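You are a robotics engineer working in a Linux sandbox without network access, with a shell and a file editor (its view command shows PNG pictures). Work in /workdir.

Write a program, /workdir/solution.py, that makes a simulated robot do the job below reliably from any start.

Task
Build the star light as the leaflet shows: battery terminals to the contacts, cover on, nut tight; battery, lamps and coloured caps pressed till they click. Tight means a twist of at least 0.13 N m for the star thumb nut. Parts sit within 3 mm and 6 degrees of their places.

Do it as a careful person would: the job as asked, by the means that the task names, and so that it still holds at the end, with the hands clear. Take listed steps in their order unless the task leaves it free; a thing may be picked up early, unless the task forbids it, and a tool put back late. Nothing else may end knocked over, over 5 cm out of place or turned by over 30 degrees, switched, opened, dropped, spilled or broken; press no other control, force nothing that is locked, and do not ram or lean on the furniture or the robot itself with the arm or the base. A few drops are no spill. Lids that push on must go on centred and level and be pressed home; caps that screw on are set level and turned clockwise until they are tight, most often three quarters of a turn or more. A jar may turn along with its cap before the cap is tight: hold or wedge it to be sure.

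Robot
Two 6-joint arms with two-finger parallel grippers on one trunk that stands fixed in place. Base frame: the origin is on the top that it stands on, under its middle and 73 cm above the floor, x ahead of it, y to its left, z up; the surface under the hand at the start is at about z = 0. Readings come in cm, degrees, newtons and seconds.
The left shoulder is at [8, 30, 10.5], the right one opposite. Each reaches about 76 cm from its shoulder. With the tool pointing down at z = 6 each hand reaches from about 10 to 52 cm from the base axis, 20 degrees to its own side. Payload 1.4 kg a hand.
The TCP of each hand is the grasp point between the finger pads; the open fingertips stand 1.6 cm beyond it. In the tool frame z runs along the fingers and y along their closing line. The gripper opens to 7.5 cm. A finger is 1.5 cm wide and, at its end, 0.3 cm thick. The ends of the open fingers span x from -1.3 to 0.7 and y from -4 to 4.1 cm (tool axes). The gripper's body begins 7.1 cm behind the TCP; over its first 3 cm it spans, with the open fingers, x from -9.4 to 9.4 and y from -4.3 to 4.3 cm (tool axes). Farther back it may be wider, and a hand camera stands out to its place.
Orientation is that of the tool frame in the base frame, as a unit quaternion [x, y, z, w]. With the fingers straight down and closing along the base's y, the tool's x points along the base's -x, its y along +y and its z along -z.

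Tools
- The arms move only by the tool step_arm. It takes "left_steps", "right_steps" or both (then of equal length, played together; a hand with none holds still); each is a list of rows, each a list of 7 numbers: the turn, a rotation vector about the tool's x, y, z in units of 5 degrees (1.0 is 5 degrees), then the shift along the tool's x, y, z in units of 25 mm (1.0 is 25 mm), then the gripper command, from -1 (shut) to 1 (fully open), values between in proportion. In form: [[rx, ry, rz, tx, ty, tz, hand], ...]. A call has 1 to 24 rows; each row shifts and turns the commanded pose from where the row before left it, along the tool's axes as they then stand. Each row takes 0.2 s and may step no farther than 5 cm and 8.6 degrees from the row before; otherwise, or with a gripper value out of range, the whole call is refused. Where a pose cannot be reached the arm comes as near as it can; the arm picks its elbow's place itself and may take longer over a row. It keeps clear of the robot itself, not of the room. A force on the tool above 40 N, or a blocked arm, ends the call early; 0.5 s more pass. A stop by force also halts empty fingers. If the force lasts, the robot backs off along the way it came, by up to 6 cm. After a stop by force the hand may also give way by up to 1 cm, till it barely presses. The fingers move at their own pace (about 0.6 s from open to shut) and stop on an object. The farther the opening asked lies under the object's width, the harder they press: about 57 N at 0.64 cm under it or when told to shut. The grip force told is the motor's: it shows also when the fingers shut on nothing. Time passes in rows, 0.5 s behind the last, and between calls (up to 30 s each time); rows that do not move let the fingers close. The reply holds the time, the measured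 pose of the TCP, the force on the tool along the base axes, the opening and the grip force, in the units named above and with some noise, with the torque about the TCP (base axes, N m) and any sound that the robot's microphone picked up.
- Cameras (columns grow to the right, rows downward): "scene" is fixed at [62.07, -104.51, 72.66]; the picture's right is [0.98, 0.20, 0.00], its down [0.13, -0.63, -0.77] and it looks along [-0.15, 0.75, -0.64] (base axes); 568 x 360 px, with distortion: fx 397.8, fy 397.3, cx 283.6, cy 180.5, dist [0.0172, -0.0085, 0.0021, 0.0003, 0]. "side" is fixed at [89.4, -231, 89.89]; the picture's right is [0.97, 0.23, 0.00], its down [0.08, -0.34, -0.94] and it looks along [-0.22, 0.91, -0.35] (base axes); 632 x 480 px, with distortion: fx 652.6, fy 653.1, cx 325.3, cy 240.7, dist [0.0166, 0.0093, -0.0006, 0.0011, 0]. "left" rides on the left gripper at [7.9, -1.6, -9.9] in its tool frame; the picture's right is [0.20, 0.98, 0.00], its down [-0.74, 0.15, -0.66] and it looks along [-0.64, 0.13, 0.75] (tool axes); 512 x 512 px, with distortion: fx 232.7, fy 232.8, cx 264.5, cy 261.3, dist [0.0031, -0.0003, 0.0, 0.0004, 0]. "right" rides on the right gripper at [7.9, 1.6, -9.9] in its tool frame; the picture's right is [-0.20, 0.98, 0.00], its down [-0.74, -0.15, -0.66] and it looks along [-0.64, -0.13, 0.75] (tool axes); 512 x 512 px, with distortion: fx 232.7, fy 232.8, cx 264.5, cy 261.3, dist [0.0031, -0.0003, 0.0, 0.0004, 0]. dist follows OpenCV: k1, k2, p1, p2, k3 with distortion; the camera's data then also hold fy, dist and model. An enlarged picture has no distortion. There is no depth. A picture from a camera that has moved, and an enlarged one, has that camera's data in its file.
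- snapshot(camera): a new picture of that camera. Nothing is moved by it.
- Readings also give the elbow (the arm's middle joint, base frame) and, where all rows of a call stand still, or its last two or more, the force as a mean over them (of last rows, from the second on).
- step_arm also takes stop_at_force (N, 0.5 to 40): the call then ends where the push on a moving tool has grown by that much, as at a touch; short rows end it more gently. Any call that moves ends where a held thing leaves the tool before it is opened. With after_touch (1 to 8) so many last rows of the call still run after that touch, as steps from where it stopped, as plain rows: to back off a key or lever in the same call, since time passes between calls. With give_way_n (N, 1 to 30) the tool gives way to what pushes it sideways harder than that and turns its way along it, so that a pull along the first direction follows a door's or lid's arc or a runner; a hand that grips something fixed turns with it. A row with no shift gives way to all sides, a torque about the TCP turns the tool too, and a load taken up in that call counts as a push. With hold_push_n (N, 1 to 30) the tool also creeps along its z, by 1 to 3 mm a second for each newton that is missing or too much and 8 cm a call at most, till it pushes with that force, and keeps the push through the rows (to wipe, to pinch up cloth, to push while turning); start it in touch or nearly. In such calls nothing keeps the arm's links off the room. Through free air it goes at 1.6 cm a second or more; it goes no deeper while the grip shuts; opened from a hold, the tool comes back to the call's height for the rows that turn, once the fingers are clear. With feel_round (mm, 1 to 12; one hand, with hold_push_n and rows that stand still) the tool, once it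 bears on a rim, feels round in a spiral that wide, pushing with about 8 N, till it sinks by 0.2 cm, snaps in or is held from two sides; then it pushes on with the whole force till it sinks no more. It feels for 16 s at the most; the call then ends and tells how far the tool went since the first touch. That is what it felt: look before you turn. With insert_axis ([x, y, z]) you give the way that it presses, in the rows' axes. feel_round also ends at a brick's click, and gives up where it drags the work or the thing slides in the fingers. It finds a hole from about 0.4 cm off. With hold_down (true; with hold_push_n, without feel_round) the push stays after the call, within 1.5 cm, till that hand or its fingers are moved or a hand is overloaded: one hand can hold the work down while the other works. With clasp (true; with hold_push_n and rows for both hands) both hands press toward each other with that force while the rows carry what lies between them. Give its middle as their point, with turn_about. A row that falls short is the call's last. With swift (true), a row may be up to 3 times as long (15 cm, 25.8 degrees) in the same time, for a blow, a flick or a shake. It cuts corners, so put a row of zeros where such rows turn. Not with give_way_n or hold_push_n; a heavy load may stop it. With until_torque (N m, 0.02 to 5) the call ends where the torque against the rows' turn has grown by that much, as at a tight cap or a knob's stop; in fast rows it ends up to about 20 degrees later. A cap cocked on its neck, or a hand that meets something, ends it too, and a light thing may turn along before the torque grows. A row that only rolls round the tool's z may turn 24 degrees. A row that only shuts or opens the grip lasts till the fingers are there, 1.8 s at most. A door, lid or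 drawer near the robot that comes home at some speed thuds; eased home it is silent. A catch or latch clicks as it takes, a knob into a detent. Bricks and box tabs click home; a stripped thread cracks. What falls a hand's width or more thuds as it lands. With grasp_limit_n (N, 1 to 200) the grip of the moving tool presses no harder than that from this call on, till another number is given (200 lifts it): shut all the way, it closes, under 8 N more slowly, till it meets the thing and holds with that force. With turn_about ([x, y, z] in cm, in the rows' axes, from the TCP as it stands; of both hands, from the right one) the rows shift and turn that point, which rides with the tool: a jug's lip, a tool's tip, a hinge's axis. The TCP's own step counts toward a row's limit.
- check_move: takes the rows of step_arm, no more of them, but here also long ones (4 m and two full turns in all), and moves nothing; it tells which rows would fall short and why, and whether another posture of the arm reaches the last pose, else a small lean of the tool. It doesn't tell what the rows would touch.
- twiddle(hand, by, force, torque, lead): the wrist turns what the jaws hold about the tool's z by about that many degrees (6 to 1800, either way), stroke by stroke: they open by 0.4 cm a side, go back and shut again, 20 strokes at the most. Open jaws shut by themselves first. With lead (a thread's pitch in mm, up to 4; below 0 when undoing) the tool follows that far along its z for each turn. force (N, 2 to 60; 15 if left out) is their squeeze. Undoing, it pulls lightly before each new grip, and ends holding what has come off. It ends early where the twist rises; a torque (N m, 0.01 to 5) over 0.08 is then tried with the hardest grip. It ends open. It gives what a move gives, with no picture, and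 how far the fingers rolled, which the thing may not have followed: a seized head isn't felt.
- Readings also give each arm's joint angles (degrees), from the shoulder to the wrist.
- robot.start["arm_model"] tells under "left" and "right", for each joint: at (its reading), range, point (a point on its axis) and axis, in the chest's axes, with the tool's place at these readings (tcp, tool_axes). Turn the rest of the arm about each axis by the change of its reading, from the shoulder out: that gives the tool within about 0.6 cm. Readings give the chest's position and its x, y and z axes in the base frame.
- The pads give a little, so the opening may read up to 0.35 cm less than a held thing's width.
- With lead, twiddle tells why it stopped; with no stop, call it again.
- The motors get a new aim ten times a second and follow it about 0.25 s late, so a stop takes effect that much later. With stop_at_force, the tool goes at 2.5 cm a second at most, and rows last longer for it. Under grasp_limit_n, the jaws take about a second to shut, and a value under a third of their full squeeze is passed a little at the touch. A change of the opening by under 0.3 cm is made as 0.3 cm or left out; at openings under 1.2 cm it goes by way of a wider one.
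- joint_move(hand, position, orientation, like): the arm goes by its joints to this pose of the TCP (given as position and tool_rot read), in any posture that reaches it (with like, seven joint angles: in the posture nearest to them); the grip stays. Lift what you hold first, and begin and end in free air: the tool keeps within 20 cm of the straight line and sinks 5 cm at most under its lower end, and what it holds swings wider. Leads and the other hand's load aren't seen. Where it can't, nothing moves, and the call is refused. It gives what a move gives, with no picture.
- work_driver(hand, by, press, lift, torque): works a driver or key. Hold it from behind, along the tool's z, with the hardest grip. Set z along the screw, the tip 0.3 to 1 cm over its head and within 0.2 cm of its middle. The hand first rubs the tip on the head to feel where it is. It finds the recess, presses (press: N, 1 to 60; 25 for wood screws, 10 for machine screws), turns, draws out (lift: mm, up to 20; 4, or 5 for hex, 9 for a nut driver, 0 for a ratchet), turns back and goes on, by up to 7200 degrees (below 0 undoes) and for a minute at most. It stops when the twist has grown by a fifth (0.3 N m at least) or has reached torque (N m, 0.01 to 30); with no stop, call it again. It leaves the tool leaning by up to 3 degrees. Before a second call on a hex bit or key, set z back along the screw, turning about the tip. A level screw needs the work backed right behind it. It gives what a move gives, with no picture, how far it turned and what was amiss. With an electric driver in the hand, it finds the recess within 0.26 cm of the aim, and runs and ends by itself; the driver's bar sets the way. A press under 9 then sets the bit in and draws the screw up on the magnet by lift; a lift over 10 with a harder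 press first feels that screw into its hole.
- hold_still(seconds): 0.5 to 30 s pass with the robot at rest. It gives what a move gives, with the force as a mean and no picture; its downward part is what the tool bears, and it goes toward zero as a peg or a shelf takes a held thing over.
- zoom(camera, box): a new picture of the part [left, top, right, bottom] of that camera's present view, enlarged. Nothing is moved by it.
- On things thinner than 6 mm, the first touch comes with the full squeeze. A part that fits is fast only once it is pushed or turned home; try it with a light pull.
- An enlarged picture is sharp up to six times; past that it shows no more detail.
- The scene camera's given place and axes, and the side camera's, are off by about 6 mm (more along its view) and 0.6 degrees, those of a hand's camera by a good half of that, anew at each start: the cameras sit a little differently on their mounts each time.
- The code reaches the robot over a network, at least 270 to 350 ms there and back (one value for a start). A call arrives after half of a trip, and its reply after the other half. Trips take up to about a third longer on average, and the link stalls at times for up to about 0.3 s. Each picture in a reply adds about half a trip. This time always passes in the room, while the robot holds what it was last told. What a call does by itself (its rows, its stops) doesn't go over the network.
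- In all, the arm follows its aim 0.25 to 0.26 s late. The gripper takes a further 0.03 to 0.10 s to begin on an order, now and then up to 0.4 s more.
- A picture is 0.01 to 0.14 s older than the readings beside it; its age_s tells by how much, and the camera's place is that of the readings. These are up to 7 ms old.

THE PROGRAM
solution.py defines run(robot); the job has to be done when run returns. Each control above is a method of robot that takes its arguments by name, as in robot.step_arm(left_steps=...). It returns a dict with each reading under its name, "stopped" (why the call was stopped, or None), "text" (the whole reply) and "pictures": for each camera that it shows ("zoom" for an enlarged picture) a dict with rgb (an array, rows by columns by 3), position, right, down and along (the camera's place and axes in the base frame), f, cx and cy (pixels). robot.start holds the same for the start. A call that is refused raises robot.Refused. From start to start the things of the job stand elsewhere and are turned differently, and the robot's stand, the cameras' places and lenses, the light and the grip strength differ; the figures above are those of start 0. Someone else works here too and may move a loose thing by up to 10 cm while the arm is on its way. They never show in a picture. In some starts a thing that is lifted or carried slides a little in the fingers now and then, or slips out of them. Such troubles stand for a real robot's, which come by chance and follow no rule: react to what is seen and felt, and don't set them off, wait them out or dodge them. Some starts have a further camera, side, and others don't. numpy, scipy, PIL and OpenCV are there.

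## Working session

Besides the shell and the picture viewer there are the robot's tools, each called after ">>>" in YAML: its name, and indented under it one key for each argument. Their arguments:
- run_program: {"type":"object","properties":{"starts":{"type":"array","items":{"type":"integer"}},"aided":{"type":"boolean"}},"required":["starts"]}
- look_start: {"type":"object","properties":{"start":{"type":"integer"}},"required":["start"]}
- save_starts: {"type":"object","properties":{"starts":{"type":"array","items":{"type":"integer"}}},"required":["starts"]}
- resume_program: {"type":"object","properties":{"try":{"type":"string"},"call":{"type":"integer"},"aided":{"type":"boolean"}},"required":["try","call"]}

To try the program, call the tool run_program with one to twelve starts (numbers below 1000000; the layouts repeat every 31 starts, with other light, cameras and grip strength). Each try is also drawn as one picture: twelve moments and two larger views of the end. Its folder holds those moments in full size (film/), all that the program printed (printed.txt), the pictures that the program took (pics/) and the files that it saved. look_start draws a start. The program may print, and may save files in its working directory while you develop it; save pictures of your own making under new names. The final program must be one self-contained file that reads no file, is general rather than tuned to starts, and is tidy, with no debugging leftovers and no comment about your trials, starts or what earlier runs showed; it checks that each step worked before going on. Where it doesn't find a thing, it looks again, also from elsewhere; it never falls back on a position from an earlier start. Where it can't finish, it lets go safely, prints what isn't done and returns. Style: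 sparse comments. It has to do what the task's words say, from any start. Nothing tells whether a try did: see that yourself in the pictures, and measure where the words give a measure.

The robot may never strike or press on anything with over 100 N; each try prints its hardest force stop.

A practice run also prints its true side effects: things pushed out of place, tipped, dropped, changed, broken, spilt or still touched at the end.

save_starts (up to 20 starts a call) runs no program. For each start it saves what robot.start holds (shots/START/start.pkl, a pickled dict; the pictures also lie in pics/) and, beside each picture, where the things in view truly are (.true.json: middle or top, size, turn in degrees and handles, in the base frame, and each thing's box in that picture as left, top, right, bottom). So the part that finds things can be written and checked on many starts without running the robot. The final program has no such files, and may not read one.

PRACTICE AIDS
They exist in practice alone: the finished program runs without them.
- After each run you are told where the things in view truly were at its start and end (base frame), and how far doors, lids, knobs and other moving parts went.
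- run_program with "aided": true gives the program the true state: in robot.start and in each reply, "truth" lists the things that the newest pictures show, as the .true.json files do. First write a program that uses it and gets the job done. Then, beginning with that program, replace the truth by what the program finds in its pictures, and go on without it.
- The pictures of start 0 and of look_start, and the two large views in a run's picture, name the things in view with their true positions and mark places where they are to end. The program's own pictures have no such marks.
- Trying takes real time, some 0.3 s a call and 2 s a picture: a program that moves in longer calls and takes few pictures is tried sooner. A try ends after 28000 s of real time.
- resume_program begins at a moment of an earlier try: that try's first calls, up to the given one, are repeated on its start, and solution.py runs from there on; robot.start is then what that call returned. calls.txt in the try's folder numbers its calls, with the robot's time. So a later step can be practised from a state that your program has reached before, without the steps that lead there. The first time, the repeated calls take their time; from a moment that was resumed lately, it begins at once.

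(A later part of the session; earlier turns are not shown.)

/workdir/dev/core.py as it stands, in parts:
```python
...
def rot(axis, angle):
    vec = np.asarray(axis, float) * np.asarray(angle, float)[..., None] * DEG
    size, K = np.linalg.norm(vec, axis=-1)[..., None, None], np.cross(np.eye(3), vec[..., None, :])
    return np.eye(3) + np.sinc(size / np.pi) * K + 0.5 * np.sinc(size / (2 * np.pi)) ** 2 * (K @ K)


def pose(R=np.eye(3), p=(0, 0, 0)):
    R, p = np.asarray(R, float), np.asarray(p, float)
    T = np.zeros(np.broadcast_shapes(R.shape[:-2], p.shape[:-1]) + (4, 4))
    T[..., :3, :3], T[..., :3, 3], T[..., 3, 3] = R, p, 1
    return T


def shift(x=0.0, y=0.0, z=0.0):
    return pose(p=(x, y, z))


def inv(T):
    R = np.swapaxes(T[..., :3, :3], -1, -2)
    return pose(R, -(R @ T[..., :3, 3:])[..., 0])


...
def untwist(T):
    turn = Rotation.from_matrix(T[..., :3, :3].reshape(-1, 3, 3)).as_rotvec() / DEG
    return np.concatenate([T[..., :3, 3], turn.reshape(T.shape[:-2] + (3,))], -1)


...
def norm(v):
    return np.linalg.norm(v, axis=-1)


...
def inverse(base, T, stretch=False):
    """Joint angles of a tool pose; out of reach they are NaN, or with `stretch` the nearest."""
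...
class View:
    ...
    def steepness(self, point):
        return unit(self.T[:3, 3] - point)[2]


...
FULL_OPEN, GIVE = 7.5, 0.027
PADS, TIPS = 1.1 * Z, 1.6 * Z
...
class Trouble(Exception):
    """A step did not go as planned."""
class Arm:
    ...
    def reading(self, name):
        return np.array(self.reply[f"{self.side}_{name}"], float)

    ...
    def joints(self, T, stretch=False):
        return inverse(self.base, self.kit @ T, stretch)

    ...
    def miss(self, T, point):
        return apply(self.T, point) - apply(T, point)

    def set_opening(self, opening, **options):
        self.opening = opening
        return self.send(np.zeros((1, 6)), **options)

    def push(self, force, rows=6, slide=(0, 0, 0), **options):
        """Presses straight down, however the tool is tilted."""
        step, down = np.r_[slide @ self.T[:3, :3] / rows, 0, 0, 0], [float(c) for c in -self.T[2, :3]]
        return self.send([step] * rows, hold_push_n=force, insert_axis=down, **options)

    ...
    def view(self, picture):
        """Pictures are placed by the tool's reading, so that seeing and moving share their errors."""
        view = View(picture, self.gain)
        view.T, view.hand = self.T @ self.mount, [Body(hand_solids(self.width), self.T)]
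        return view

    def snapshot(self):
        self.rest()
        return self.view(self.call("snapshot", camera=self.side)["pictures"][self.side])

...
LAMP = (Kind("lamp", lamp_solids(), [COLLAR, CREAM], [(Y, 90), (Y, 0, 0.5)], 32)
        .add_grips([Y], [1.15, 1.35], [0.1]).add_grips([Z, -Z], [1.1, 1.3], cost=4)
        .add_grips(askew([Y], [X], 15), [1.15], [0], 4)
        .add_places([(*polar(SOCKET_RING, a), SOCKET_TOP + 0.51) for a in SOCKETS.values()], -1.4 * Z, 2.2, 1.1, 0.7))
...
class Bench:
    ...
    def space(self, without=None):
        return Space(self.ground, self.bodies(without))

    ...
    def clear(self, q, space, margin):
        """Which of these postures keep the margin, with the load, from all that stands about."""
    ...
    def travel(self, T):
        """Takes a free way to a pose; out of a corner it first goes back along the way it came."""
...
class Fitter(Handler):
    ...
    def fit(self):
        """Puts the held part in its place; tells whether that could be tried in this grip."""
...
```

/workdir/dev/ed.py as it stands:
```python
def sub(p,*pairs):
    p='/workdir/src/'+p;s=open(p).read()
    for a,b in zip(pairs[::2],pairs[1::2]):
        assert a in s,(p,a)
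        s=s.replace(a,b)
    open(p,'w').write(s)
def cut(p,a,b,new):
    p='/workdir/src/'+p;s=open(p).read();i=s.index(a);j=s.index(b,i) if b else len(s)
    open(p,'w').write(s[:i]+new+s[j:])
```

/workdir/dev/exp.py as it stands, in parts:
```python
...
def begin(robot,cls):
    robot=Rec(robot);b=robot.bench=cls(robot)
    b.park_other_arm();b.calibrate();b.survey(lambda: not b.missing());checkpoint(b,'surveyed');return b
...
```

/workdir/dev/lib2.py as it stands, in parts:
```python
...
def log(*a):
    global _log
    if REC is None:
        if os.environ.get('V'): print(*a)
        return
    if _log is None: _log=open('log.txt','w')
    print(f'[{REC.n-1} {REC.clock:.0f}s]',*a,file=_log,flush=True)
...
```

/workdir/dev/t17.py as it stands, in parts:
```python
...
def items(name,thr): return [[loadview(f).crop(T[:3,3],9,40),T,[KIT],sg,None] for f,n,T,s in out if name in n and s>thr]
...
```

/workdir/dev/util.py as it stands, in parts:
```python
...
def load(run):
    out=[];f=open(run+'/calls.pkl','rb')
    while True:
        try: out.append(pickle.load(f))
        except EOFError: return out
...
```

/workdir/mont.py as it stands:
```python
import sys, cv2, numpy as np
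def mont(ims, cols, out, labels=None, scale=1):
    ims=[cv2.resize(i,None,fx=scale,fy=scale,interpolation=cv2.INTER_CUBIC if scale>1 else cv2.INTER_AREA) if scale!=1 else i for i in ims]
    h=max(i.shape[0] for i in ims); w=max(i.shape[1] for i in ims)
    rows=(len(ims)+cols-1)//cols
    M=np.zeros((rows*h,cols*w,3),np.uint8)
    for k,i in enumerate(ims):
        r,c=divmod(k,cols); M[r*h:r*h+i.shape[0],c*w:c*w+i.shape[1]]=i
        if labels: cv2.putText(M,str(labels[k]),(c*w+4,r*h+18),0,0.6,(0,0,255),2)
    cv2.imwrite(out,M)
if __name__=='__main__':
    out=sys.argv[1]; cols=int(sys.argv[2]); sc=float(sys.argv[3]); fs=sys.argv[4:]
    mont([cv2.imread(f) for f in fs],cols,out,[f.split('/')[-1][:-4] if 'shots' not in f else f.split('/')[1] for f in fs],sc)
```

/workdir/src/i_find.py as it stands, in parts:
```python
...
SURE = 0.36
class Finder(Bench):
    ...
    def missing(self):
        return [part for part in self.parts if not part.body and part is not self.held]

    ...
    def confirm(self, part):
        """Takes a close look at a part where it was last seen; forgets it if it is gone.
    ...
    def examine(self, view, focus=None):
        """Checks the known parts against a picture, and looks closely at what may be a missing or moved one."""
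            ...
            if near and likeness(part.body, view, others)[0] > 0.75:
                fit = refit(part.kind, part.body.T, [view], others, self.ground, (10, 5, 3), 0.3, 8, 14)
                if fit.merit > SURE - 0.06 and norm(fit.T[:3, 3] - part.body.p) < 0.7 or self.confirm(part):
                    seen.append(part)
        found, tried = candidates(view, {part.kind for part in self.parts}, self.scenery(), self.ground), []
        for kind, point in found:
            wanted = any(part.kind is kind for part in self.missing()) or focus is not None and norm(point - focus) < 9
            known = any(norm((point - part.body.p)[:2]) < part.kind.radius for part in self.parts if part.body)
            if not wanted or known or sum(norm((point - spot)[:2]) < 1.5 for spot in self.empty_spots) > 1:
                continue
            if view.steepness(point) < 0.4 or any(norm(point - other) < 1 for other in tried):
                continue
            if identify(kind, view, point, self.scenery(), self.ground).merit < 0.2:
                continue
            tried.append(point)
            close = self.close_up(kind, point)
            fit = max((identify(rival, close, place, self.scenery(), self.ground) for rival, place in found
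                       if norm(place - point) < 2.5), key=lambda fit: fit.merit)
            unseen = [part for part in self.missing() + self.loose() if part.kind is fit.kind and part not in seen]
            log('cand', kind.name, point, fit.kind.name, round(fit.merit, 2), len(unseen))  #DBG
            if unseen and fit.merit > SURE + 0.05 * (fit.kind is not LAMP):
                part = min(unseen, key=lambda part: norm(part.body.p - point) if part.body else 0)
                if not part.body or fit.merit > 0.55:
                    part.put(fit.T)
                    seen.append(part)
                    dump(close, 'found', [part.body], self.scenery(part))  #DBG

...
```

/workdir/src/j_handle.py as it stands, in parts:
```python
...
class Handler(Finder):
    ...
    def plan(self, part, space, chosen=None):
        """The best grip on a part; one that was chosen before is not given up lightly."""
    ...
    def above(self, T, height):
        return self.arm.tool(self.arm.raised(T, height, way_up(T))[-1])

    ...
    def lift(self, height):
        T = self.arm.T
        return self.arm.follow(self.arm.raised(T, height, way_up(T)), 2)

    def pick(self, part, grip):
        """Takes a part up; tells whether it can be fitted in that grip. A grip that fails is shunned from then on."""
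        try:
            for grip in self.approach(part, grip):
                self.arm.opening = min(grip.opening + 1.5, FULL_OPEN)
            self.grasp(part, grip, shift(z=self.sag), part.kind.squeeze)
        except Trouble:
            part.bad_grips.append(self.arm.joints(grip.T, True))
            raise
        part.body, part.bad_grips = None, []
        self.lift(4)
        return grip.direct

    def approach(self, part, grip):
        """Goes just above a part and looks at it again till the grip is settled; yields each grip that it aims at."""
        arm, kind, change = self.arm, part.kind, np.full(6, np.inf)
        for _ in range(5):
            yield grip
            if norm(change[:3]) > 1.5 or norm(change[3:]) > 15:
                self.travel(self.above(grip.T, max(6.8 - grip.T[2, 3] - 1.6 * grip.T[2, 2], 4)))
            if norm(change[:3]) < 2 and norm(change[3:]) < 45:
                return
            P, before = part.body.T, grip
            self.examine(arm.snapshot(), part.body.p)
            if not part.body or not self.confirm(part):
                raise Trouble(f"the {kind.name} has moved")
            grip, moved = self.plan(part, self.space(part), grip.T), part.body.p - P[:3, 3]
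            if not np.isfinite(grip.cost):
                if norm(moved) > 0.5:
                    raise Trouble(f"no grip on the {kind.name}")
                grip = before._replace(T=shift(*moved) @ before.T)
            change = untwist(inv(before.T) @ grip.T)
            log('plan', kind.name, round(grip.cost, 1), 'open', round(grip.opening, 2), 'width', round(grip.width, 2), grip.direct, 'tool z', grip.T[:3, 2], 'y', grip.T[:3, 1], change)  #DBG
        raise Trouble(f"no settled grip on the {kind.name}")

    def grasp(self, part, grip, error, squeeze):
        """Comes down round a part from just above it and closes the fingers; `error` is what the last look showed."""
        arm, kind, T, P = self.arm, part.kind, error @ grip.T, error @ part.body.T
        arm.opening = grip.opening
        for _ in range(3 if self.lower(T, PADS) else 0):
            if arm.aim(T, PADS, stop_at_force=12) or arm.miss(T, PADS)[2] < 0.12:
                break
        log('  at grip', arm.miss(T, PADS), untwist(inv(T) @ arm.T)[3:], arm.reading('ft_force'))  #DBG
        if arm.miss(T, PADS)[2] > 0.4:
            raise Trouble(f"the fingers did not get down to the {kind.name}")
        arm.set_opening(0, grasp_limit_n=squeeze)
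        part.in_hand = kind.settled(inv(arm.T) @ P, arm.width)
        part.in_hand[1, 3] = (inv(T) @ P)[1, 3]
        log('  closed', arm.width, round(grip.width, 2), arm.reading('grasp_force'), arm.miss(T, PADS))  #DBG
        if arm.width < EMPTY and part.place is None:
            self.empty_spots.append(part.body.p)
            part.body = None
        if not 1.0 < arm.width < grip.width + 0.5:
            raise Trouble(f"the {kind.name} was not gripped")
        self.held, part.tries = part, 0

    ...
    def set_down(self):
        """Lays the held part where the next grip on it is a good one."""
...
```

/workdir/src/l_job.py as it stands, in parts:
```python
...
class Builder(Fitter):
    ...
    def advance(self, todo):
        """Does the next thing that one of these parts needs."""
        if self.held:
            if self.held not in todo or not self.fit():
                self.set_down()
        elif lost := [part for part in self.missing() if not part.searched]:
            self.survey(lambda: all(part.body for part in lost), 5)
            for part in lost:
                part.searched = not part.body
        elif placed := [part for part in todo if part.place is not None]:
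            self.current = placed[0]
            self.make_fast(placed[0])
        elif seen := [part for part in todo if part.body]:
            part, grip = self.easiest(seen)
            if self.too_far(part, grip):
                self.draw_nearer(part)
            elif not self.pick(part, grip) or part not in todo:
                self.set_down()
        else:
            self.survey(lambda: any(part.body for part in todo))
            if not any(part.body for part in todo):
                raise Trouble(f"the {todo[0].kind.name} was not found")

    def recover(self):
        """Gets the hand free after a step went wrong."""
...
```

```bash
cd /workdir/dev; python3 - <<'E'
from util import *
calls=load('/workdir/runs/033_start15');base=np.array([6,-30,10.5]);cmd=None
for n,name,kw,r in calls:
    if 'right_position' not in r or n<3: continue
    T=pose(Rotation.from_quat(r['right_tool_rot']).as_matrix(),r['right_position'])
    if name=='step_arm' and 'right_steps' in kw and cmd is not None:
        for s in kw['right_steps']: cmd=cmd@pose(rot(np.array(s[:3])*5,1.),np.array(s[3:6])*2.5)
    if cmd is None or r.get('stopped') or 'out of reach' in r['text']: cmd=T
    if 502<=n<=528 or 488<=n<=494: print(n,name,inverse(base,T,True),inverse(base,cmd,True)-inverse(base,T,True),r['right_grip_width'],r['right_ft_force'],r['right_torque'],{k:v for k,v in kw.items() if 'steps' not in k},len(kw.get('right_steps',[])))
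E
```

```text
489 step_arm [ 37.35  29.41  77.4   73.17  90.7  -58.17] [ -0.36   1.81 -14.15  11.93  -0.78   2.2 ] 3.02 [-0.7, -0.4, 1.7] [-0.06, 0.02, 0.07] {'stop_at_force': 15} 3
490 step_arm [ 37.01  29.4   80.06  69.92  90.24 -57.45] [ -0.2    0.78 -12.59  11.22  -0.46   2.38] 3.02 [1.4, -0.2, 1.5] [-0.07, 0.02, 0.02] {'stop_at_force': 15} 2
491 step_arm [ 37.1   29.52  81.2   68.76  90.26 -57.36] [ -0.27   0.37 -11.99  10.93  -0.48   2.31] 3.02 [1.0, 1.2, 1.6] [-0.08, -0.02, 0.03] {'stop_at_force': 15} 1
492 step_arm [ 37.08  29.56  82.18  67.53  90.22 -57.38] [ -0.32   0.26 -11.73  11.01  -0.44   2.26] 3.02 [0.1, -0.3, 0.8] [-0.05, 0.02, 0.03] {'stop_at_force': 12} 1
493 step_arm [ 37.03  29.5   82.55  67.1   90.2  -57.43] [ -0.27   0.32 -12.11  11.44  -0.42   2.31] 1.42 [0.5, -0.1, 3.1] [0.02, 0.04, 0.01] {'grasp_limit_n': 35} 1
494 step_arm [ 37.05  29.24  83.25  66.39  90.38 -57.25] [ -0.28   0.57 -12.8   12.14  -0.6    2.14] 1.42 [-0.5, 1.3, 12.8] [0.02, 0.07, 0.04] {'hold_push_n': 10, 'insert_axis': [0.005434970788058674, -0.005672008204040169, 0.9999691442316929]} 6
502 step_arm [ 52.78  45.47  51.6   64.19  91.27 -83.77] [ -0.76  13.57 -37.84  23.57   0.8    0.2 ] 4.12 [-4.3, -5.9, -1.2] [-0.01, 0.08, -0.03] {} 8
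503 hold_still [ 52.79  45.65  51.28  64.24  91.55 -84.06] [ -0.77  13.39 -37.52  23.53   0.51   0.49] 4.12 [-5.0, -7.5, -2.6] [-0.03, 0.06, -0.02] {'seconds': 0.5} 0
506 step_arm [ 52.18  49.93  52.66  58.38  91.51 -84.88] [ -0.65   9.05 -29.04  19.56   0.41   0.85] 2.63 [-0.8, 0.4, 1.5] [-0.04, 0.08, -0.07] {'stop_at_force': 15} 4
507 step_arm [ 52.36  50.95  53.22  56.69  91.52 -84.81] [ -0.66   7.31 -25.39  17.75   0.45   0.94] 2.63 [-0.6, -1.7, 2.0] [-0.03, 0.05, -0.06] {'stop_at_force': 15} 2
508 step_arm [ 52.32  51.91  53.37  55.83  91.48 -84.73] [ -0.64   5.98 -23.19  16.63   0.48   0.84] 2.63 [-3.0, -2.8, 0.3] [-0.03, 0.03, -0.03] {'stop_at_force': 15} 1
509 step_arm [ 52.33  52.31  53.3   55.5   91.48 -84.72] [ -0.66   6.19 -23.64  16.85   0.48   0.83] 2.63 [-6.0, -7.3, -0.4] [-0.07, 0.07, -0.01] {'stop_at_force': 12} 1
510 step_arm [ 52.4   52.65  52.46  54.81  91.86 -84.8 ] [ -0.73   5.86 -22.79  17.54   0.1    0.9 ] 0.0 [-6.0, -8.0, 1.1] [0.04, -0.03, 0.06] {'grasp_limit_n': 32} 1
511 step_arm [ 52.41  52.67  52.39  54.86  91.86 -84.79] [ -0.74   5.83 -22.72  17.49   0.1    0.9 ] 0.0 [-5.2, -6.5, 0.8] [0.08, 0.01, 0.02] {} 4
512 step_arm [ 52.57  48.38  51.94  60.44  91.87 -84.92] [ -0.78  12.94 -38.18  25.03   0.13   1.14] 0.0 [5.4, 5.6, 0.7] [0.02, -0.02, 0.0] {} 4
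513 step_arm [ 65.35  32.41  61.37  73.51 109.06 -88.43] [ -0.81  11.9  -34.2   23.18   1.11   0.66] 0.0 [2.8, 6.4, 2.3] [0.09, 0.05, -0.04] {} 5
514 hold_still [ 65.37  32.34  61.55  73.63 109.57 -88.55] [ -0.83  11.97 -34.38  23.06   0.61   0.78] 0.0 [3.1, 6.0, 1.8] [0.09, 0.01, -0.03] {'seconds': 0.5} 0
517 step_arm [44.76 43.29 51.63 65.86 92.57 64.19] [ -0.66  13.38 -37.87  23.7   -0.38   2.9 ] 3.5 [2.5, 3.0, 1.7] [-0.07, -0.01, 0.01] {} 24
518 step_arm [42.15 43.93 55.16 61.03 90.11 84.74] [ -0.66   8.12 -27.29  18.    -0.2    1.89] 3.5 [2.7, 2.4, 2.6] [-0.13, 0.01, 0.01] {} 4
519 hold_still [42.12 43.78 55.54 60.07 90.03 84.91] [ -0.62   8.27 -27.67  18.96  -0.12   1.72] 3.5 [2.2, 2.2, 1.6] [-0.06, 0.01, 0.03] {'seconds': 0.5} 0
522 step_arm [42.52 48.6  56.45 53.96 89.43 87.2 ] [ -0.55   4.01 -19.46  14.71  -0.14   2.06] 2.0 [2.3, 0.6, 1.1] [-0.1, -0.01, 0.03] {'stop_at_force': 15} 4
523 step_arm [42.68 49.57 57.03 52.09 89.38 87.53] [ -0.58   3.9  -19.1   14.78  -0.04   1.86] 2.0 [-4.3, -3.8, 0.6] [-0.1, 0.02, 0.05] {'stop_at_force': 15} 2
524 step_arm [42.65 50.46 57.04 51.3  89.43 87.6 ] [ -0.6    3.35 -18.14  14.25  -0.11   1.75] 2.0 [-7.0, -5.5, -1.1] [-0.08, 0.03, 0.03] {'stop_at_force': 15} 1
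525 step_arm [42.66 51.15 56.71 50.94 89.41 87.49] [ -0.59   3.16 -17.73  14.04  -0.09   1.86] 2.0 [-6.3, -6.2, -0.6] [-0.09, -0.04, 0.03] {'stop_at_force': 12} 1
526 step_arm [42.68 51.27 56.2  49.85 89.06 87.84] [ -0.61   3.04 -17.23  15.13   0.27   1.51] 0.07 [-5.9, -5.4, 1.2] [0.0, -0.06, -0.01] {'grasp_limit_n': 32} 1
527 step_arm [42.67 51.29 56.16 49.87 89.05 87.83] [ -0.6    3.02 -17.18  15.11   0.27   1.52] 0.07 [-5.4, -4.8, 1.3] [0.0, -0.07, 0.01] {} 4
528 step_arm [42.55 46.67 56.45 54.98 89.   87.77] [ -0.59   4.75 -21.94  17.37   0.29   1.48] 0.04 [5.4, 4.3, 0.0] [0.02, -0.05, 0.01] {} 4
```

```bash
cd /workdir; python3 - <<'E'
import sys; sys.path.insert(0,'/workdir/dev')
from ed import *
cut('j_handle.py','    def pick(self, part, grip):','    def grasp(self','''    def pick(self, part, grip):
        """Looks at a part again from just above it and takes it up; tells whether it can be fitted in that grip."""
        arm, kind, change = self.arm, part.kind, np.full(6, np.inf)
        try:
            for _ in range(5):
                arm.opening = min(grip.opening + 1.5, FULL_OPEN)
                if norm(change[:3]) > 1.5 or norm(change[3:]) > 15:
                    self.travel(self.above(grip.T, max(6.8 - grip.T[2, 3] - 1.6 * grip.T[2, 2], 4)))
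                if norm(change[:3]) < 2 and norm(change[3:]) < 45:
                    break
                before, grip = grip, self.reconsider(part, grip)
                change = untwist(inv(before.T) @ grip.T)
                log('plan', kind.name, round(grip.cost, 1), 'open', round(grip.opening, 2), 'width', round(grip.width, 2), grip.direct, 'tool z', grip.T[:3, 2], 'y', grip.T[:3, 1], change)  #DBG
            else:
                raise Trouble(f"no settled grip on the {kind.name}")
            self.grasp(part, grip, shift(z=self.sag), kind.squeeze, deep=kind is LAMP and not grip.direct)
        except Trouble:
            part.bad_grips.append(arm.joints(grip.T, True))
            raise
        part.body, part.bad_grips = None, []
        self.lift(4)
        return grip.direct

    def reconsider(self, part, grip):
        """The grip to take after a new look at the part and its neighbours."""
        last = part.body.p
        self.examine(self.arm.snapshot(), last)
        if not part.body or not self.confirm(part):
            raise Trouble(f"the {part.kind.name} has moved")
        if np.isfinite((new := self.plan(part, self.space(part), grip.T)).cost):
            return new
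        if norm(part.body.p - last) > 0.5:
            raise Trouble(f"no grip on the {part.kind.name}")
        return grip._replace(T=shift(*(part.body.p - last)) @ grip.T)

''')
sub('j_handle.py','''    def grasp(self, part, grip, error, squeeze):
        """Comes down round a part from just above it and closes the fingers; `error` is what the last look showed."""
''','''    def grasp(self, part, grip, error, squeeze, deep=False):
        """Comes down round a part from just above it and closes the fingers; `error` is what the last look showed.

        For a deep grip the fingertips feel for the ground, close in, and feel for it again.
        """
''','''        arm.set_opening(0, grasp_limit_n=squeeze)
        part.in_hand = kind.settled''','''        if deep:
            arm.push(3)
            log('  deep', arm.miss(T, PADS), arm.reading('ft_force'))  #DBG
            if grip.opening > grip.width + 0.8:
                arm.set_opening(grip.width + 0.4)
                arm.push(3)
                log('  deep', arm.miss(T, PADS), arm.reading('ft_force'))  #DBG
        arm.set_opening(0, grasp_limit_n=squeeze)
        part.in_hand = kind.settled''')
sub('i_find.py','''            if not wanted or known or sum(norm((point - spot)[:2]) < 1.5 for spot in self.empty_spots) > 1:
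                continue
            if view.steepness(point) < 0.4 or any(norm(point - other) < 1 for other in tried):
''','''            if not wanted or known or view.steepness(point) < 0.4 or any(norm(point - other) < 1 for other in tried):
''','''            if unseen and fit.merit > SURE + 0.05 * (fit.kind is not LAMP):
''','''            doubt = 0.025 * sum(norm((point - spot)[:2]) < 1.5 for spot in self.empty_spots)
            if unseen and fit.merit > SURE + doubt + 0.05 * (fit.kind is not LAMP):
''')
sub('l_job.py','''            if not any(part.body for part in todo):
                raise Trouble''','''            if not any(part.body for part in todo):
                self.empty_spots.clear()
                raise Trouble''')
E
python3 build.py; cat > dev/wrap_hard.py <<'E'
import sys; sys.path.insert(0,'/workdir/dev')
from exp import *
def run(robot):
    b=begin(robot,Builder);l=[p for p in b.parts if p.kind is LAMP]
    c=[b.plan(p,b.space(p)).cost if p.body else 99 for p in l];print('costs',np.round(c,1),[p.kind.name for p in b.missing()])
    for k in np.argsort(c)[::-1]:
        p=l[k]
        if c[k]<13: break
        n=0;t=b.robot.clock
        for _ in range(12):
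            try:
                b.current=p;b.advance([p])
                if b.held is p: b.set_down()
                if p.times_laid: break
            except Trouble as e: log('TROUBLE',e);print('  trouble',e);n+=1;p.failures+=1;b.recover()
            if n>4: break
        print('lamp',round(c[k],1),'laid',p.times_laid,'troubles',n,'time',round(b.robot.clock-t))
E
cp dev/wrap_hard.py solution.py
```

```text
(no output)
```

>>> run_program:
  starts: [15,17,7,11,16,20,6,14]

```text
start 15: the program ran to its end; ended at 206 s after 99 calls; force stops 0; side effects: none; picture: runs/036_start15/film.png
truly, at the start (base frame, cm): star battery cover middle [25.4, 7.3, 2.1], turned -5.0 degrees; block battery middle [13.3, -5.1, 1.8], turned -104.0 degrees; star thumb nut middle [32.0, -1.1, 1.6], turned -69.0 degrees; push-in lamp middle [21.1, -5.7, 1.7], turned -14.0 degrees; red lamp cap middle [54.1, -48.9, 2.8], turned -59.0 degrees; push-in lamp middle [32.5, 14.5, 1.7], turned -54.0 degrees; green lamp cap middle [61.0, -19.6, 3.2], turned -45.0 degrees; push-in lamp middle [19.0, -9.3, 1.7], turned -117.0 degrees; yellow lamp cap middle [71.6, -35.0, 2.8], turned -92.0 degrees; push-in lamp middle [44.2, 11.2, 0.8], turned -132.0 degrees; blue lamp cap middle [53.9, -35.9, 2.8], turned 145.0 degrees; push-in lamp middle [35.6, 1.1, 1.7], turned -25.0 degrees; pink lamp cap middle [65.0, -36.6, 2.8], turned 47.0 degrees; star light case middle [43.6, -17.2, 3.3], turned -45.0 degrees; star light kit board middle [43.3, -17.5, 1.1], turned -45.0 degrees; kraft party bag middle [46.3, 19.4, 5.9]
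truly, at the end (base frame, cm): star battery cover middle [25.4, 7.3, 2.1], turned -5.0 degrees; block battery middle [13.3, -5.1, 1.8], turned -104.0 degrees; star thumb nut middle [32.0, -1.1, 1.6], turned -69.0 degrees; push-in lamp middle [21.2, -5.8, 1.7], turned -43.0 degrees; red lamp cap middle [54.1, -48.9, 2.8], turned -59.0 degrees; push-in lamp middle [26.8, -33.9, 0.8], turned -35.0 degrees; green lamp cap middle [61.0, -19.6, 3.2], turned -45.0 degrees; push-in lamp middle [19.1, -9.4, 1.7], turned -88.0 degrees; yellow lamp cap middle [71.6, -35.0, 2.8], turned -92.0 degrees; push-in lamp middle [25.3, -8.9, 1.7], turned -74.0 degrees; blue lamp cap middle [53.9, -35.9, 2.8], turned 145.0 degrees; push-in lamp middle [35.6, 1.0, 1.7], turned -54.0 degrees; pink lamp cap middle [65.0, -36.6, 2.8], turned 47.0 degrees; star light case middle [43.6, -17.2, 3.3], turned -45.0 degrees; star light kit board middle [43.3, -17.5, 1.1], turned -45.0 degrees; spinner knob middle [19.8, -42.4, -25.2], turned -45.0 degrees
costs [18.6 10.2  4.6  8.7 13.5] []
  trouble the lamp has moved
lamp 18.6 laid 1 troubles 1 time 76
lamp 13.5 laid 1 troubles 0 time 37

start 17: the program ran to its end; ended at 229 s after 101 calls; force stops 0; side effects: wk lamp is still touched; picture: runs/036_start17/film.png
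truly, at the start (base frame, cm): star battery cover middle [23.8, -7.8, 2.1], turned -162.0 degrees; block battery middle [4.2, -14.1, 1.8], turned -78.0 degrees; star thumb nut middle [14.4, -6.3, 1.6], turned -164.0 degrees; push-in lamp middle [23.5, 7.5, 1.7], turned 52.0 degrees; red lamp cap middle [40.6, -49.1, 2.8], turned -91.0 degrees; push-in lamp middle [34.3, 3.0, 0.8], turned -65.0 degrees; green lamp cap middle [64.7, -41.7, 2.8], turned -113.0 degrees; push-in lamp middle [8.1, -5.6, 1.7], turned -104.0 degrees; yellow lamp cap middle [53.9, -45.9, 2.8], turned -89.0 degrees; push-in lamp middle [15.5, -11.9, 1.7], turned -74.0 degrees; blue lamp cap middle [68.6, -36.4, 2.8], turned -40.0 degrees; push-in lamp middle [8.9, -17.9, 1.7], turned 60.0 degrees; pink lamp cap middle [52.3, -35.6, 2.8], turned -135.0 degrees; kraft party bag middle [39.2, 12.4, 5.9]; favour jar lid middle [50.6, 1.1, 8.1], turned 135.0 degrees; favour jar middle [50.6, 1.1, 4.3], turned 135.0 degrees
truly, at the end (base frame, cm): star battery cover middle [23.8, -7.8, 2.1], turned -162.0 degrees; block battery middle [4.2, -14.1, 1.8], turned -78.0 degrees; star thumb nut middle [14.4, -6.3, 1.6], turned -164.0 degrees; push-in lamp middle [23.8, 7.5, 11.1], turned 46.0 degrees; red lamp cap middle [40.6, -49.1, 2.8], turned -91.0 degrees; push-in lamp middle [34.3, 3.0, 0.8], turned -65.0 degrees; green lamp cap middle [64.7, -41.7, 2.8], turned -113.0 degrees; push-in lamp middle [45.4, -42.5, 1.7], turned 165.0 degrees; yellow lamp cap middle [53.9, -45.9, 2.8], turned -89.0 degrees; push-in lamp middle [15.5, -11.9, 1.7], turned -74.0 degrees; blue lamp cap middle [68.6, -36.4, 2.8], turned -40.0 degrees; push-in lamp middle [12.9, -16.8, 1.7], turned 44.0 degrees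; pink lamp cap middle [52.3, -35.6, 2.8], turned -135.0 degrees; kraft party bag middle [39.2, 12.4, 5.9]; favour jar lid middle [50.6, 1.1, 8.1], turned 135.0 degrees; favour jar middle [50.6, 1.1, 4.3], turned 135.0 degrees
costs [16.   3.2  9.4 15.6 13.8] []
lamp 16.0 laid 1 troubles 0 time 50
lamp 15.6 laid 1 troubles 0 time 38
  trouble no place to set the lamp down
  trouble no place to set the lamp down
  trouble no place to set the lamp down
  trouble no place to set the lamp down
  trouble no place to set the lamp down
lamp 13.8 laid 0 troubles 5 time 48

start 7: the program ran to its end; ended at 171 s after 82 calls; force stops 0; side effects: none; picture: runs/036_start7/film.png
truly, at the start (base frame, cm): star battery cover middle [20.0, 7.6, 2.0], turned -64.0 degrees; block battery middle [22.5, -4.2, 1.8], turned 49.0 degrees; star thumb nut middle [17.4, -12.6, 1.6], turned 95.0 degrees; push-in lamp middle [7.4, 0.8, 0.8], turned -49.0 degrees; red lamp cap middle [63.1, -45.4, 2.8], turned 158.0 degrees; push-in lamp middle [12.2, -8.4, 1.7], turned 126.0 degrees; green lamp cap middle [55.3, -33.3, 2.8], turned 83.0 degrees; push-in lamp middle [17.1, -3.8, 1.7], turned 59.0 degrees; yellow lamp cap middle [63.4, -32.8, 2.8], turned 121.0 degrees; push-in lamp middle [21.8, -10.5, 1.7], turned 30.0 degrees; blue lamp cap middle [70.9, -34.8, 2.8], turned 175.0 degrees; push-in lamp middle [26.1, 9.0, 1.7], turned -45.0 degrees; pink lamp cap middle [53.1, -43.2, 2.8], turned 29.0 degrees; star light case middle [43.6, -17.2, 3.3], turned -45.0 degrees; star light kit board middle [43.3, -17.5, 1.1], turned -45.0 degrees; kraft party bag middle [46.3, 19.4, 5.9]
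truly, at the end (base frame, cm): star battery cover middle [20.0, 7.6, 2.0], turned -64.0 degrees; block battery middle [22.5, -4.2, 1.8], turned 49.0 degrees; star thumb nut middle [17.4, -12.6, 1.6], turned 95.0 degrees; push-in lamp middle [29.1, -0.8, 1.7], turned -95.0 degrees; red lamp cap middle [63.1, -45.4, 2.8], turned 158.0 degrees; push-in lamp middle [12.2, -8.4, 1.7], turned 126.0 degrees; green lamp cap middle [55.3, -33.3, 2.8], turned 83.0 degrees; push-in lamp middle [17.1, -3.8, 1.7], turned 59.0 degrees; yellow lamp cap middle [63.4, -32.8, 2.8], turned 122.0 degrees; push-in lamp middle [21.8, -10.5, 1.7], turned 30.0 degrees; blue lamp cap middle [70.9, -34.8, 2.8], turned 175.0 degrees; push-in lamp middle [26.1, 9.0, 1.7], turned -45.0 degrees; pink lamp cap middle [53.1, -43.2, 2.8], turned 29.0 degrees; star light kit board middle [43.3, -17.5, 1.1], turned -45.0 degrees; star light case middle [43.6, -17.2, 3.3], turned -45.0 degrees; kraft party bag middle [46.3, 19.4, 5.9]
truly, parts that move: car drawer slides from 0 (shut) to 375 (open) mm: 0 at the start, 0 to 0 on the way, 0 at the end
costs [18.8  3.8  8.4  3.4  8.8] []
  trouble the lamp was not gripped
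lamp 18.8 laid 1 troubles 1 time 89

start 11: the program ran to its end; ended at 162 s after 71 calls; force stops 0; side effects: wk lamp is still touched; picture: runs/036_start11/film.png
truly, at the start (base frame, cm): star battery cover middle [26.4, 1.6, 2.1], turned -45.0 degrees; block battery middle [18.1, 6.7, 1.5], turned 11.0 degrees; star thumb nut middle [32.8, 15.1, 1.6], turned -141.0 degrees; push-in lamp middle [13.2, 2.4, 0.8], turned 115.0 degrees; red lamp cap middle [73.9, -40.2, 2.3], turned -9.0 degrees; push-in lamp middle [17.0, -7.5, 1.7], turned 6.0 degrees; green lamp cap middle [48.4, -41.9, 2.8], turned 81.0 degrees; push-in lamp middle [40.5, 13.4, 0.8], turned -129.0 degrees; yellow lamp cap middle [62.7, -28.1, 2.8], turned -19.0 degrees; push-in lamp middle [29.9, -6.2, 1.7], turned -73.0 degrees; blue lamp cap middle [56.8, -41.1, 2.8], turned 111.0 degrees; push-in lamp middle [30.2, 3.7, 1.7], turned -55.0 degrees; pink lamp cap middle [58.3, -48.2, 2.8], turned -140.0 degrees; kraft party bag middle [45.8, 23.2, 6.5]; star light case middle [43.6, -17.2, 3.3], turned -45.0 degrees; star light kit board middle [43.3, -17.5, 1.1], turned -45.0 degrees
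truly, at the end (base frame, cm): star battery cover middle [26.4, 1.6, 2.1], turned -45.0 degrees; block battery middle [18.1, 6.7, 1.5], turned 11.0 degrees; star thumb nut middle [32.8, 15.1, 1.6], turned -141.0 degrees; push-in lamp middle [13.2, 2.4, 0.8], turned 115.0 degrees; red lamp cap middle [73.9, -40.2, 2.3], turned -9.0 degrees; push-in lamp middle [17.0, -7.5, 1.7], turned 6.0 degrees; green lamp cap middle [48.4, -41.9, 2.8], turned 81.0 degrees; push-in lamp middle [38.6, 10.9, 11.2], turned -129.0 degrees; yellow lamp cap middle [62.7, -28.1, 2.8], turned -19.0 degrees; push-in lamp middle [29.9, -6.2, 1.7], turned -73.0 degrees; blue lamp cap middle [56.8, -41.1, 2.8], turned 111.0 degrees; push-in lamp middle [30.2, 3.7, 1.7], turned -55.0 degrees; pink lamp cap middle [58.3, -48.2, 2.8], turned -140.0 degrees; kraft party bag middle [46.3, 23.1, 5.9]; favour jar lid middle [57.6, 8.1, 8.1], turned 135.0 degrees; favour jar middle [57.6, 8.1, 4.3], turned 135.0 degrees
costs [ 9.1  9.6  1.8 15.3 19.1] []
  trouble no place to set the lamp down
  trouble no place to set the lamp down
  trouble no place to set the lamp down
  trouble no place to set the lamp down
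  trouble no place to set the lamp down
lamp 19.1 laid 0 troubles 5 time 48
  trouble no place to set the lamp down
  trouble no place to set the lamp down
  trouble no place to set the lamp down
  trouble no place to set the lamp down
  trouble no place to set the lamp down
lamp 15.3 laid 0 troubles 5 time 15

start 16: the program ran to its end; ended at 176 s after 72 calls; force stops 0; side effects: wk lamp is still touched; picture: runs/036_start16/film.png
truly, at the start (base frame, cm): star battery cover middle [16.6, -14.4, 1.9], turned 43.0 degrees; block battery middle [22.1, -5.2, 1.8], turned 168.0 degrees; star thumb nut middle [18.1, 3.0, 1.6], turned -168.0 degrees; push-in lamp middle [11.4, -7.2, 1.7], turned -8.0 degrees; red lamp cap middle [70.4, -48.5, 1.9], turned 4.0 degrees; push-in lamp middle [41.3, 12.7, 0.8], turned -153.0 degrees; green lamp cap middle [61.0, -19.6, 3.2], turned -45.0 degrees; push-in lamp middle [26.4, 11.5, 1.7], turned 32.0 degrees; yellow lamp cap middle [60.8, -32.1, 2.8], turned 155.0 degrees; push-in lamp middle [24.5, 5.0, 1.7], turned 21.0 degrees; blue lamp cap middle [72.2, -27.5, 2.8], turned -157.0 degrees; push-in lamp middle [21.4, 8.0, 1.7], turned -129.0 degrees; pink lamp cap middle [54.5, -49.3, 2.8], turned -179.0 degrees; star light case middle [43.6, -17.2, 3.3], turned -45.0 degrees; star light kit board middle [43.3, -17.5, 1.1], turned -45.0 degrees; kraft party bag middle [46.3, 19.4, 5.9]
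truly, at the end (base frame, cm): star battery cover middle [16.6, -14.4, 1.9], turned 43.0 degrees; block battery middle [22.1, -5.2, 1.8], turned 168.0 degrees; star thumb nut middle [18.1, 3.0, 1.6], turned -168.0 degrees; push-in lamp middle [11.4, -7.2, 1.7], turned -8.0 degrees; red lamp cap middle [70.4, -48.5, 1.9], turned 4.0 degrees; push-in lamp middle [38.9, 11.5, 11.1], turned -151.0 degrees; green lamp cap middle [61.0, -19.6, 3.2], turned -45.0 degrees; push-in lamp middle [26.4, 11.5, 1.7], turned 32.0 degrees; yellow lamp cap middle [60.8, -32.1, 2.8], turned 155.0 degrees; push-in lamp middle [24.5, 5.0, 1.7], turned 21.0 degrees; blue lamp cap middle [72.2, -27.5, 2.8], turned -157.0 degrees; push-in lamp middle [21.4, 8.0, 1.7], turned -129.0 degrees; pink lamp cap middle [54.5, -49.3, 2.8], turned -179.0 degrees; kraft party bag middle [46.3, 19.4, 5.9]; favour jar lid middle [57.6, 8.1, 8.1], turned 135.0 degrees; favour jar middle [57.6, 8.1, 4.3], turned 135.0 degrees
costs [19.6 14.3 10.   3.   8.9] []
  trouble no place to set the lamp down
  trouble no place to set the lamp down
  trouble no place to set the lamp down
  trouble no place to set the lamp down
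  trouble no place to set the lamp down
lamp 19.6 laid 0 troubles 5 time 55
  trouble no place to set the lamp down
  trouble no place to set the lamp down
  trouble no place to set the lamp down
  trouble no place to set the lamp down
  trouble no place to set the lamp down
lamp 14.3 laid 0 troubles 5 time 15

start 20: the program ran to its end; ended at 235 s after 101 calls; force stops 0; side effects: none; picture: runs/036_start20/film.png
truly, at the start (base frame, cm): star battery cover middle [21.1, -2.7, 2.1], turned -69.0 degrees; block battery middle [21.3, 9.9, 1.5], turned -57.0 degrees; star thumb nut middle [19.9, -12.8, 1.6], turned -132.0 degrees; push-in lamp middle [14.4, -10.2, 1.7], turned -61.0 degrees; red lamp cap middle [64.4, -28.8, 2.8], turned 166.0 degrees; push-in lamp middle [26.6, 10.4, 1.7], turned -55.0 degrees; green lamp cap middle [75.0, -45.9, 1.9], turned 48.0 degrees; push-in lamp middle [29.9, -4.4, 1.7], turned 28.0 degrees; yellow lamp cap middle [72.9, -32.6, 2.8], turned -81.0 degrees; push-in lamp middle [6.4, 0.1, 0.8], turned 156.0 degrees; blue lamp cap middle [56.5, -43.3, 2.8], turned -61.0 degrees; push-in lamp middle [17.6, -7.4, 1.7], turned -22.0 degrees; pink lamp cap middle [48.5, -42.3, 2.8], turned 161.0 degrees; kraft party bag middle [43.3, 20.9, 5.9]; star light case middle [43.6, -17.2, 3.3], turned -45.0 degrees; star light kit board middle [43.3, -17.5, 1.1], turned -45.0 degrees
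truly, at the end (base frame, cm): star battery cover middle [21.1, -2.7, 2.1], turned -69.0 degrees; block battery middle [21.3, 9.9, 1.5], turned -57.0 degrees; star thumb nut middle [19.9, -12.8, 1.6], turned -132.0 degrees; push-in lamp middle [14.4, -10.2, 1.7], turned -61.0 degrees; red lamp cap middle [64.4, -28.8, 2.8], turned 166.0 degrees; push-in lamp middle [26.6, 10.4, 1.7], turned -55.0 degrees; green lamp cap middle [75.0, -45.9, 1.9], turned 48.0 degrees; push-in lamp middle [29.9, -4.4, 1.7], turned 28.0 degrees; yellow lamp cap middle [72.9, -32.6, 2.8], turned -81.0 degrees; push-in lamp middle [6.4, 0.1, 0.8], turned 156.0 degrees; blue lamp cap middle [56.5, -43.3, 2.8], turned -61.0 degrees; push-in lamp middle [17.6, -7.4, 1.7], turned -22.0 degrees; pink lamp cap middle [48.5, -42.3, 2.8], turned 161.0 degrees; favour box middle [10.5, 58.1, 3.3], turned 50.0 degrees; star light case middle [43.6, -17.2, 3.3], turned -45.0 degrees; star light kit board middle [43.3, -17.5, 1.1], turned -45.0 degrees
costs [10.6  8.2 11.4  inf  8.8] []
  trouble no grip on the lamp
  trouble no grip on the lamp
  trouble no grip on the lamp
  trouble no grip on the lamp
lamp inf laid 0 troubles 4 time 124

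start 6: the program ran to its end; ended at 168 s after 73 calls; force stops 0; side effects: none; picture: runs/036_start6/film.png
truly, at the start (base frame, cm): star battery cover middle [24.1, 7.0, 2.1], turned 116.0 degrees; block battery middle [13.3, -12.0, 1.4], turned 151.0 degrees; star thumb nut middle [25.0, -3.0, 1.6], turned 138.0 degrees; push-in lamp middle [12.6, -4.5, 1.7], turned -59.0 degrees; red lamp cap middle [63.3, -57.8, 1.9], turned 15.0 degrees; push-in lamp middle [25.0, 17.4, 0.8], turned -35.0 degrees; green lamp cap middle [71.2, -31.6, 2.8], turned -125.0 degrees; push-in lamp middle [20.7, -14.1, 1.7], turned -81.0 degrees; yellow lamp cap middle [65.6, -39.8, 2.8], turned 65.0 degrees; push-in lamp middle [31.3, 3.7, 1.7], turned -32.0 degrees; blue lamp cap middle [47.2, -41.3, 2.8], turned 32.0 degrees; push-in lamp middle [41.4, 11.5, 0.8], turned -175.0 degrees; pink lamp cap middle [61.3, -31.2, 2.8], turned -70.0 degrees; kraft party bag middle [45.6, 22.7, 6.2]; star light case middle [43.6, -17.2, 3.3], turned -45.0 degrees; star light kit board middle [43.3, -17.5, 1.1], turned -45.0 degrees
truly, at the end (base frame, cm): star battery cover middle [24.1, 7.0, 2.1], turned 116.0 degrees; block battery middle [13.3, -12.0, 1.4], turned 151.0 degrees; star thumb nut middle [25.0, -3.0, 1.6], turned 138.0 degrees; push-in lamp middle [12.6, -4.5, 1.7], turned -59.0 degrees; red lamp cap middle [63.3, -57.8, 1.9], turned 15.0 degrees; push-in lamp middle [25.0, 17.4, 0.8], turned -35.0 degrees; green lamp cap middle [71.2, -31.6, 2.8], turned -125.0 degrees; push-in lamp middle [20.7, -14.1, 1.7], turned -81.0 degrees; yellow lamp cap middle [65.6, -39.8, 2.8], turned 65.0 degrees; push-in lamp middle [31.3, 3.7, 1.7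], turned -32.0 degrees; blue lamp cap middle [47.2, -41.3, 2.8], turned 32.0 degrees; push-in lamp middle [52.4, -35.6, 1.7], turned -15.0 degrees; pink lamp cap middle [61.3, -31.2, 2.8], turned -70.0 degrees; star light case middle [43.6, -17.2, 3.3], turned -45.0 degrees; star light kit board middle [43.3, -17.5, 1.1], turned -45.0 degrees; favour box middle [10.5, 58.2, 3.3], turned 50.0 degrees
costs [ 8.7  2.  20.7  9.6  8.6] []
lamp 20.7 laid 1 troubles 0 time 48

start 14: the program ran to its end; ended at 290 s after 129 calls; force stops 0; side effects: none; picture: runs/036_start14/film.png
truly, at the start (base frame, cm): star battery cover middle [19.9, 1.7, 2.1], turned -39.0 degrees; block battery middle [18.1, -11.0, 1.8], turned 114.0 degrees; star thumb nut middle [26.0, 4.0, 1.6], turned 88.0 degrees; push-in lamp middle [28.8, -1.9, 1.7], turned -71.0 degrees; red lamp cap middle [50.1, -46.0, 2.8], turned 138.0 degrees; push-in lamp middle [34.1, 16.2, 0.8], turned 9.0 degrees; green lamp cap middle [78.9, -42.9, 1.9], turned 68.0 degrees; push-in lamp middle [38.0, 7.4, 1.7], turned -142.0 degrees; yellow lamp cap middle [58.1, -43.5, 2.8], turned -141.0 degrees; push-in lamp middle [10.4, -2.7, 1.7], turned -64.0 degrees; blue lamp cap middle [69.1, -27.5, 2.8], turned 54.0 degrees; push-in lamp middle [60.5, -26.8, 1.7], turned -98.0 degrees; pink lamp cap middle [60.2, -57.6, 1.9], turned -2.0 degrees; kraft party bag middle [45.7, 23.1, 6.5]; favour jar lid middle [57.6, 8.1, 8.1], turned 135.0 degrees; favour jar middle [57.6, 8.1, 4.3], turned 135.0 degrees
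truly, at the end (base frame, cm): star battery cover middle [19.9, 1.7, 2.1], turned -39.0 degrees; block battery middle [18.1, -11.0, 1.8], turned 114.0 degrees; star thumb nut middle [26.0, 4.0, 1.6], turned 88.0 degrees; push-in lamp middle [28.8, -1.9, 1.7], turned -71.0 degrees; red lamp cap middle [50.1, -46.0, 2.8], turned 138.0 degrees; push-in lamp middle [30.0, -8.8, 1.7], turned -135.0 degrees; green lamp cap middle [78.9, -42.9, 1.9], turned 68.0 degrees; push-in lamp middle [52.3, -34.9, 1.7], turned 104.0 degrees; yellow lamp cap middle [60.4, -38.7, 2.8], turned -169.0 degrees; push-in lamp middle [10.4, -2.7, 1.7], turned -64.0 degrees; blue lamp cap middle [69.1, -27.5, 2.8], turned 54.0 degrees; push-in lamp middle [26.4, -34.2, 0.8], turned -114.0 degrees; pink lamp cap middle [60.2, -57.6, 1.9], turned -2.0 degrees; star light case middle [43.6, -17.2, 3.3], turned -45.0 degrees; star light kit board middle [43.3, -17.5, 1.1], turned -45.0 degrees; favour box middle [10.5, 58.2, 3.3], turned 50.0 degrees
costs [ 9.1  9.1 13.7 19.4 13.3] []
lamp 19.4 laid 1 troubles 0 time 73
lamp 13.7 laid 1 troubles 0 time 37
  trouble the lamp has moved
lamp 13.3 laid 1 troubles 1 time 100
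```

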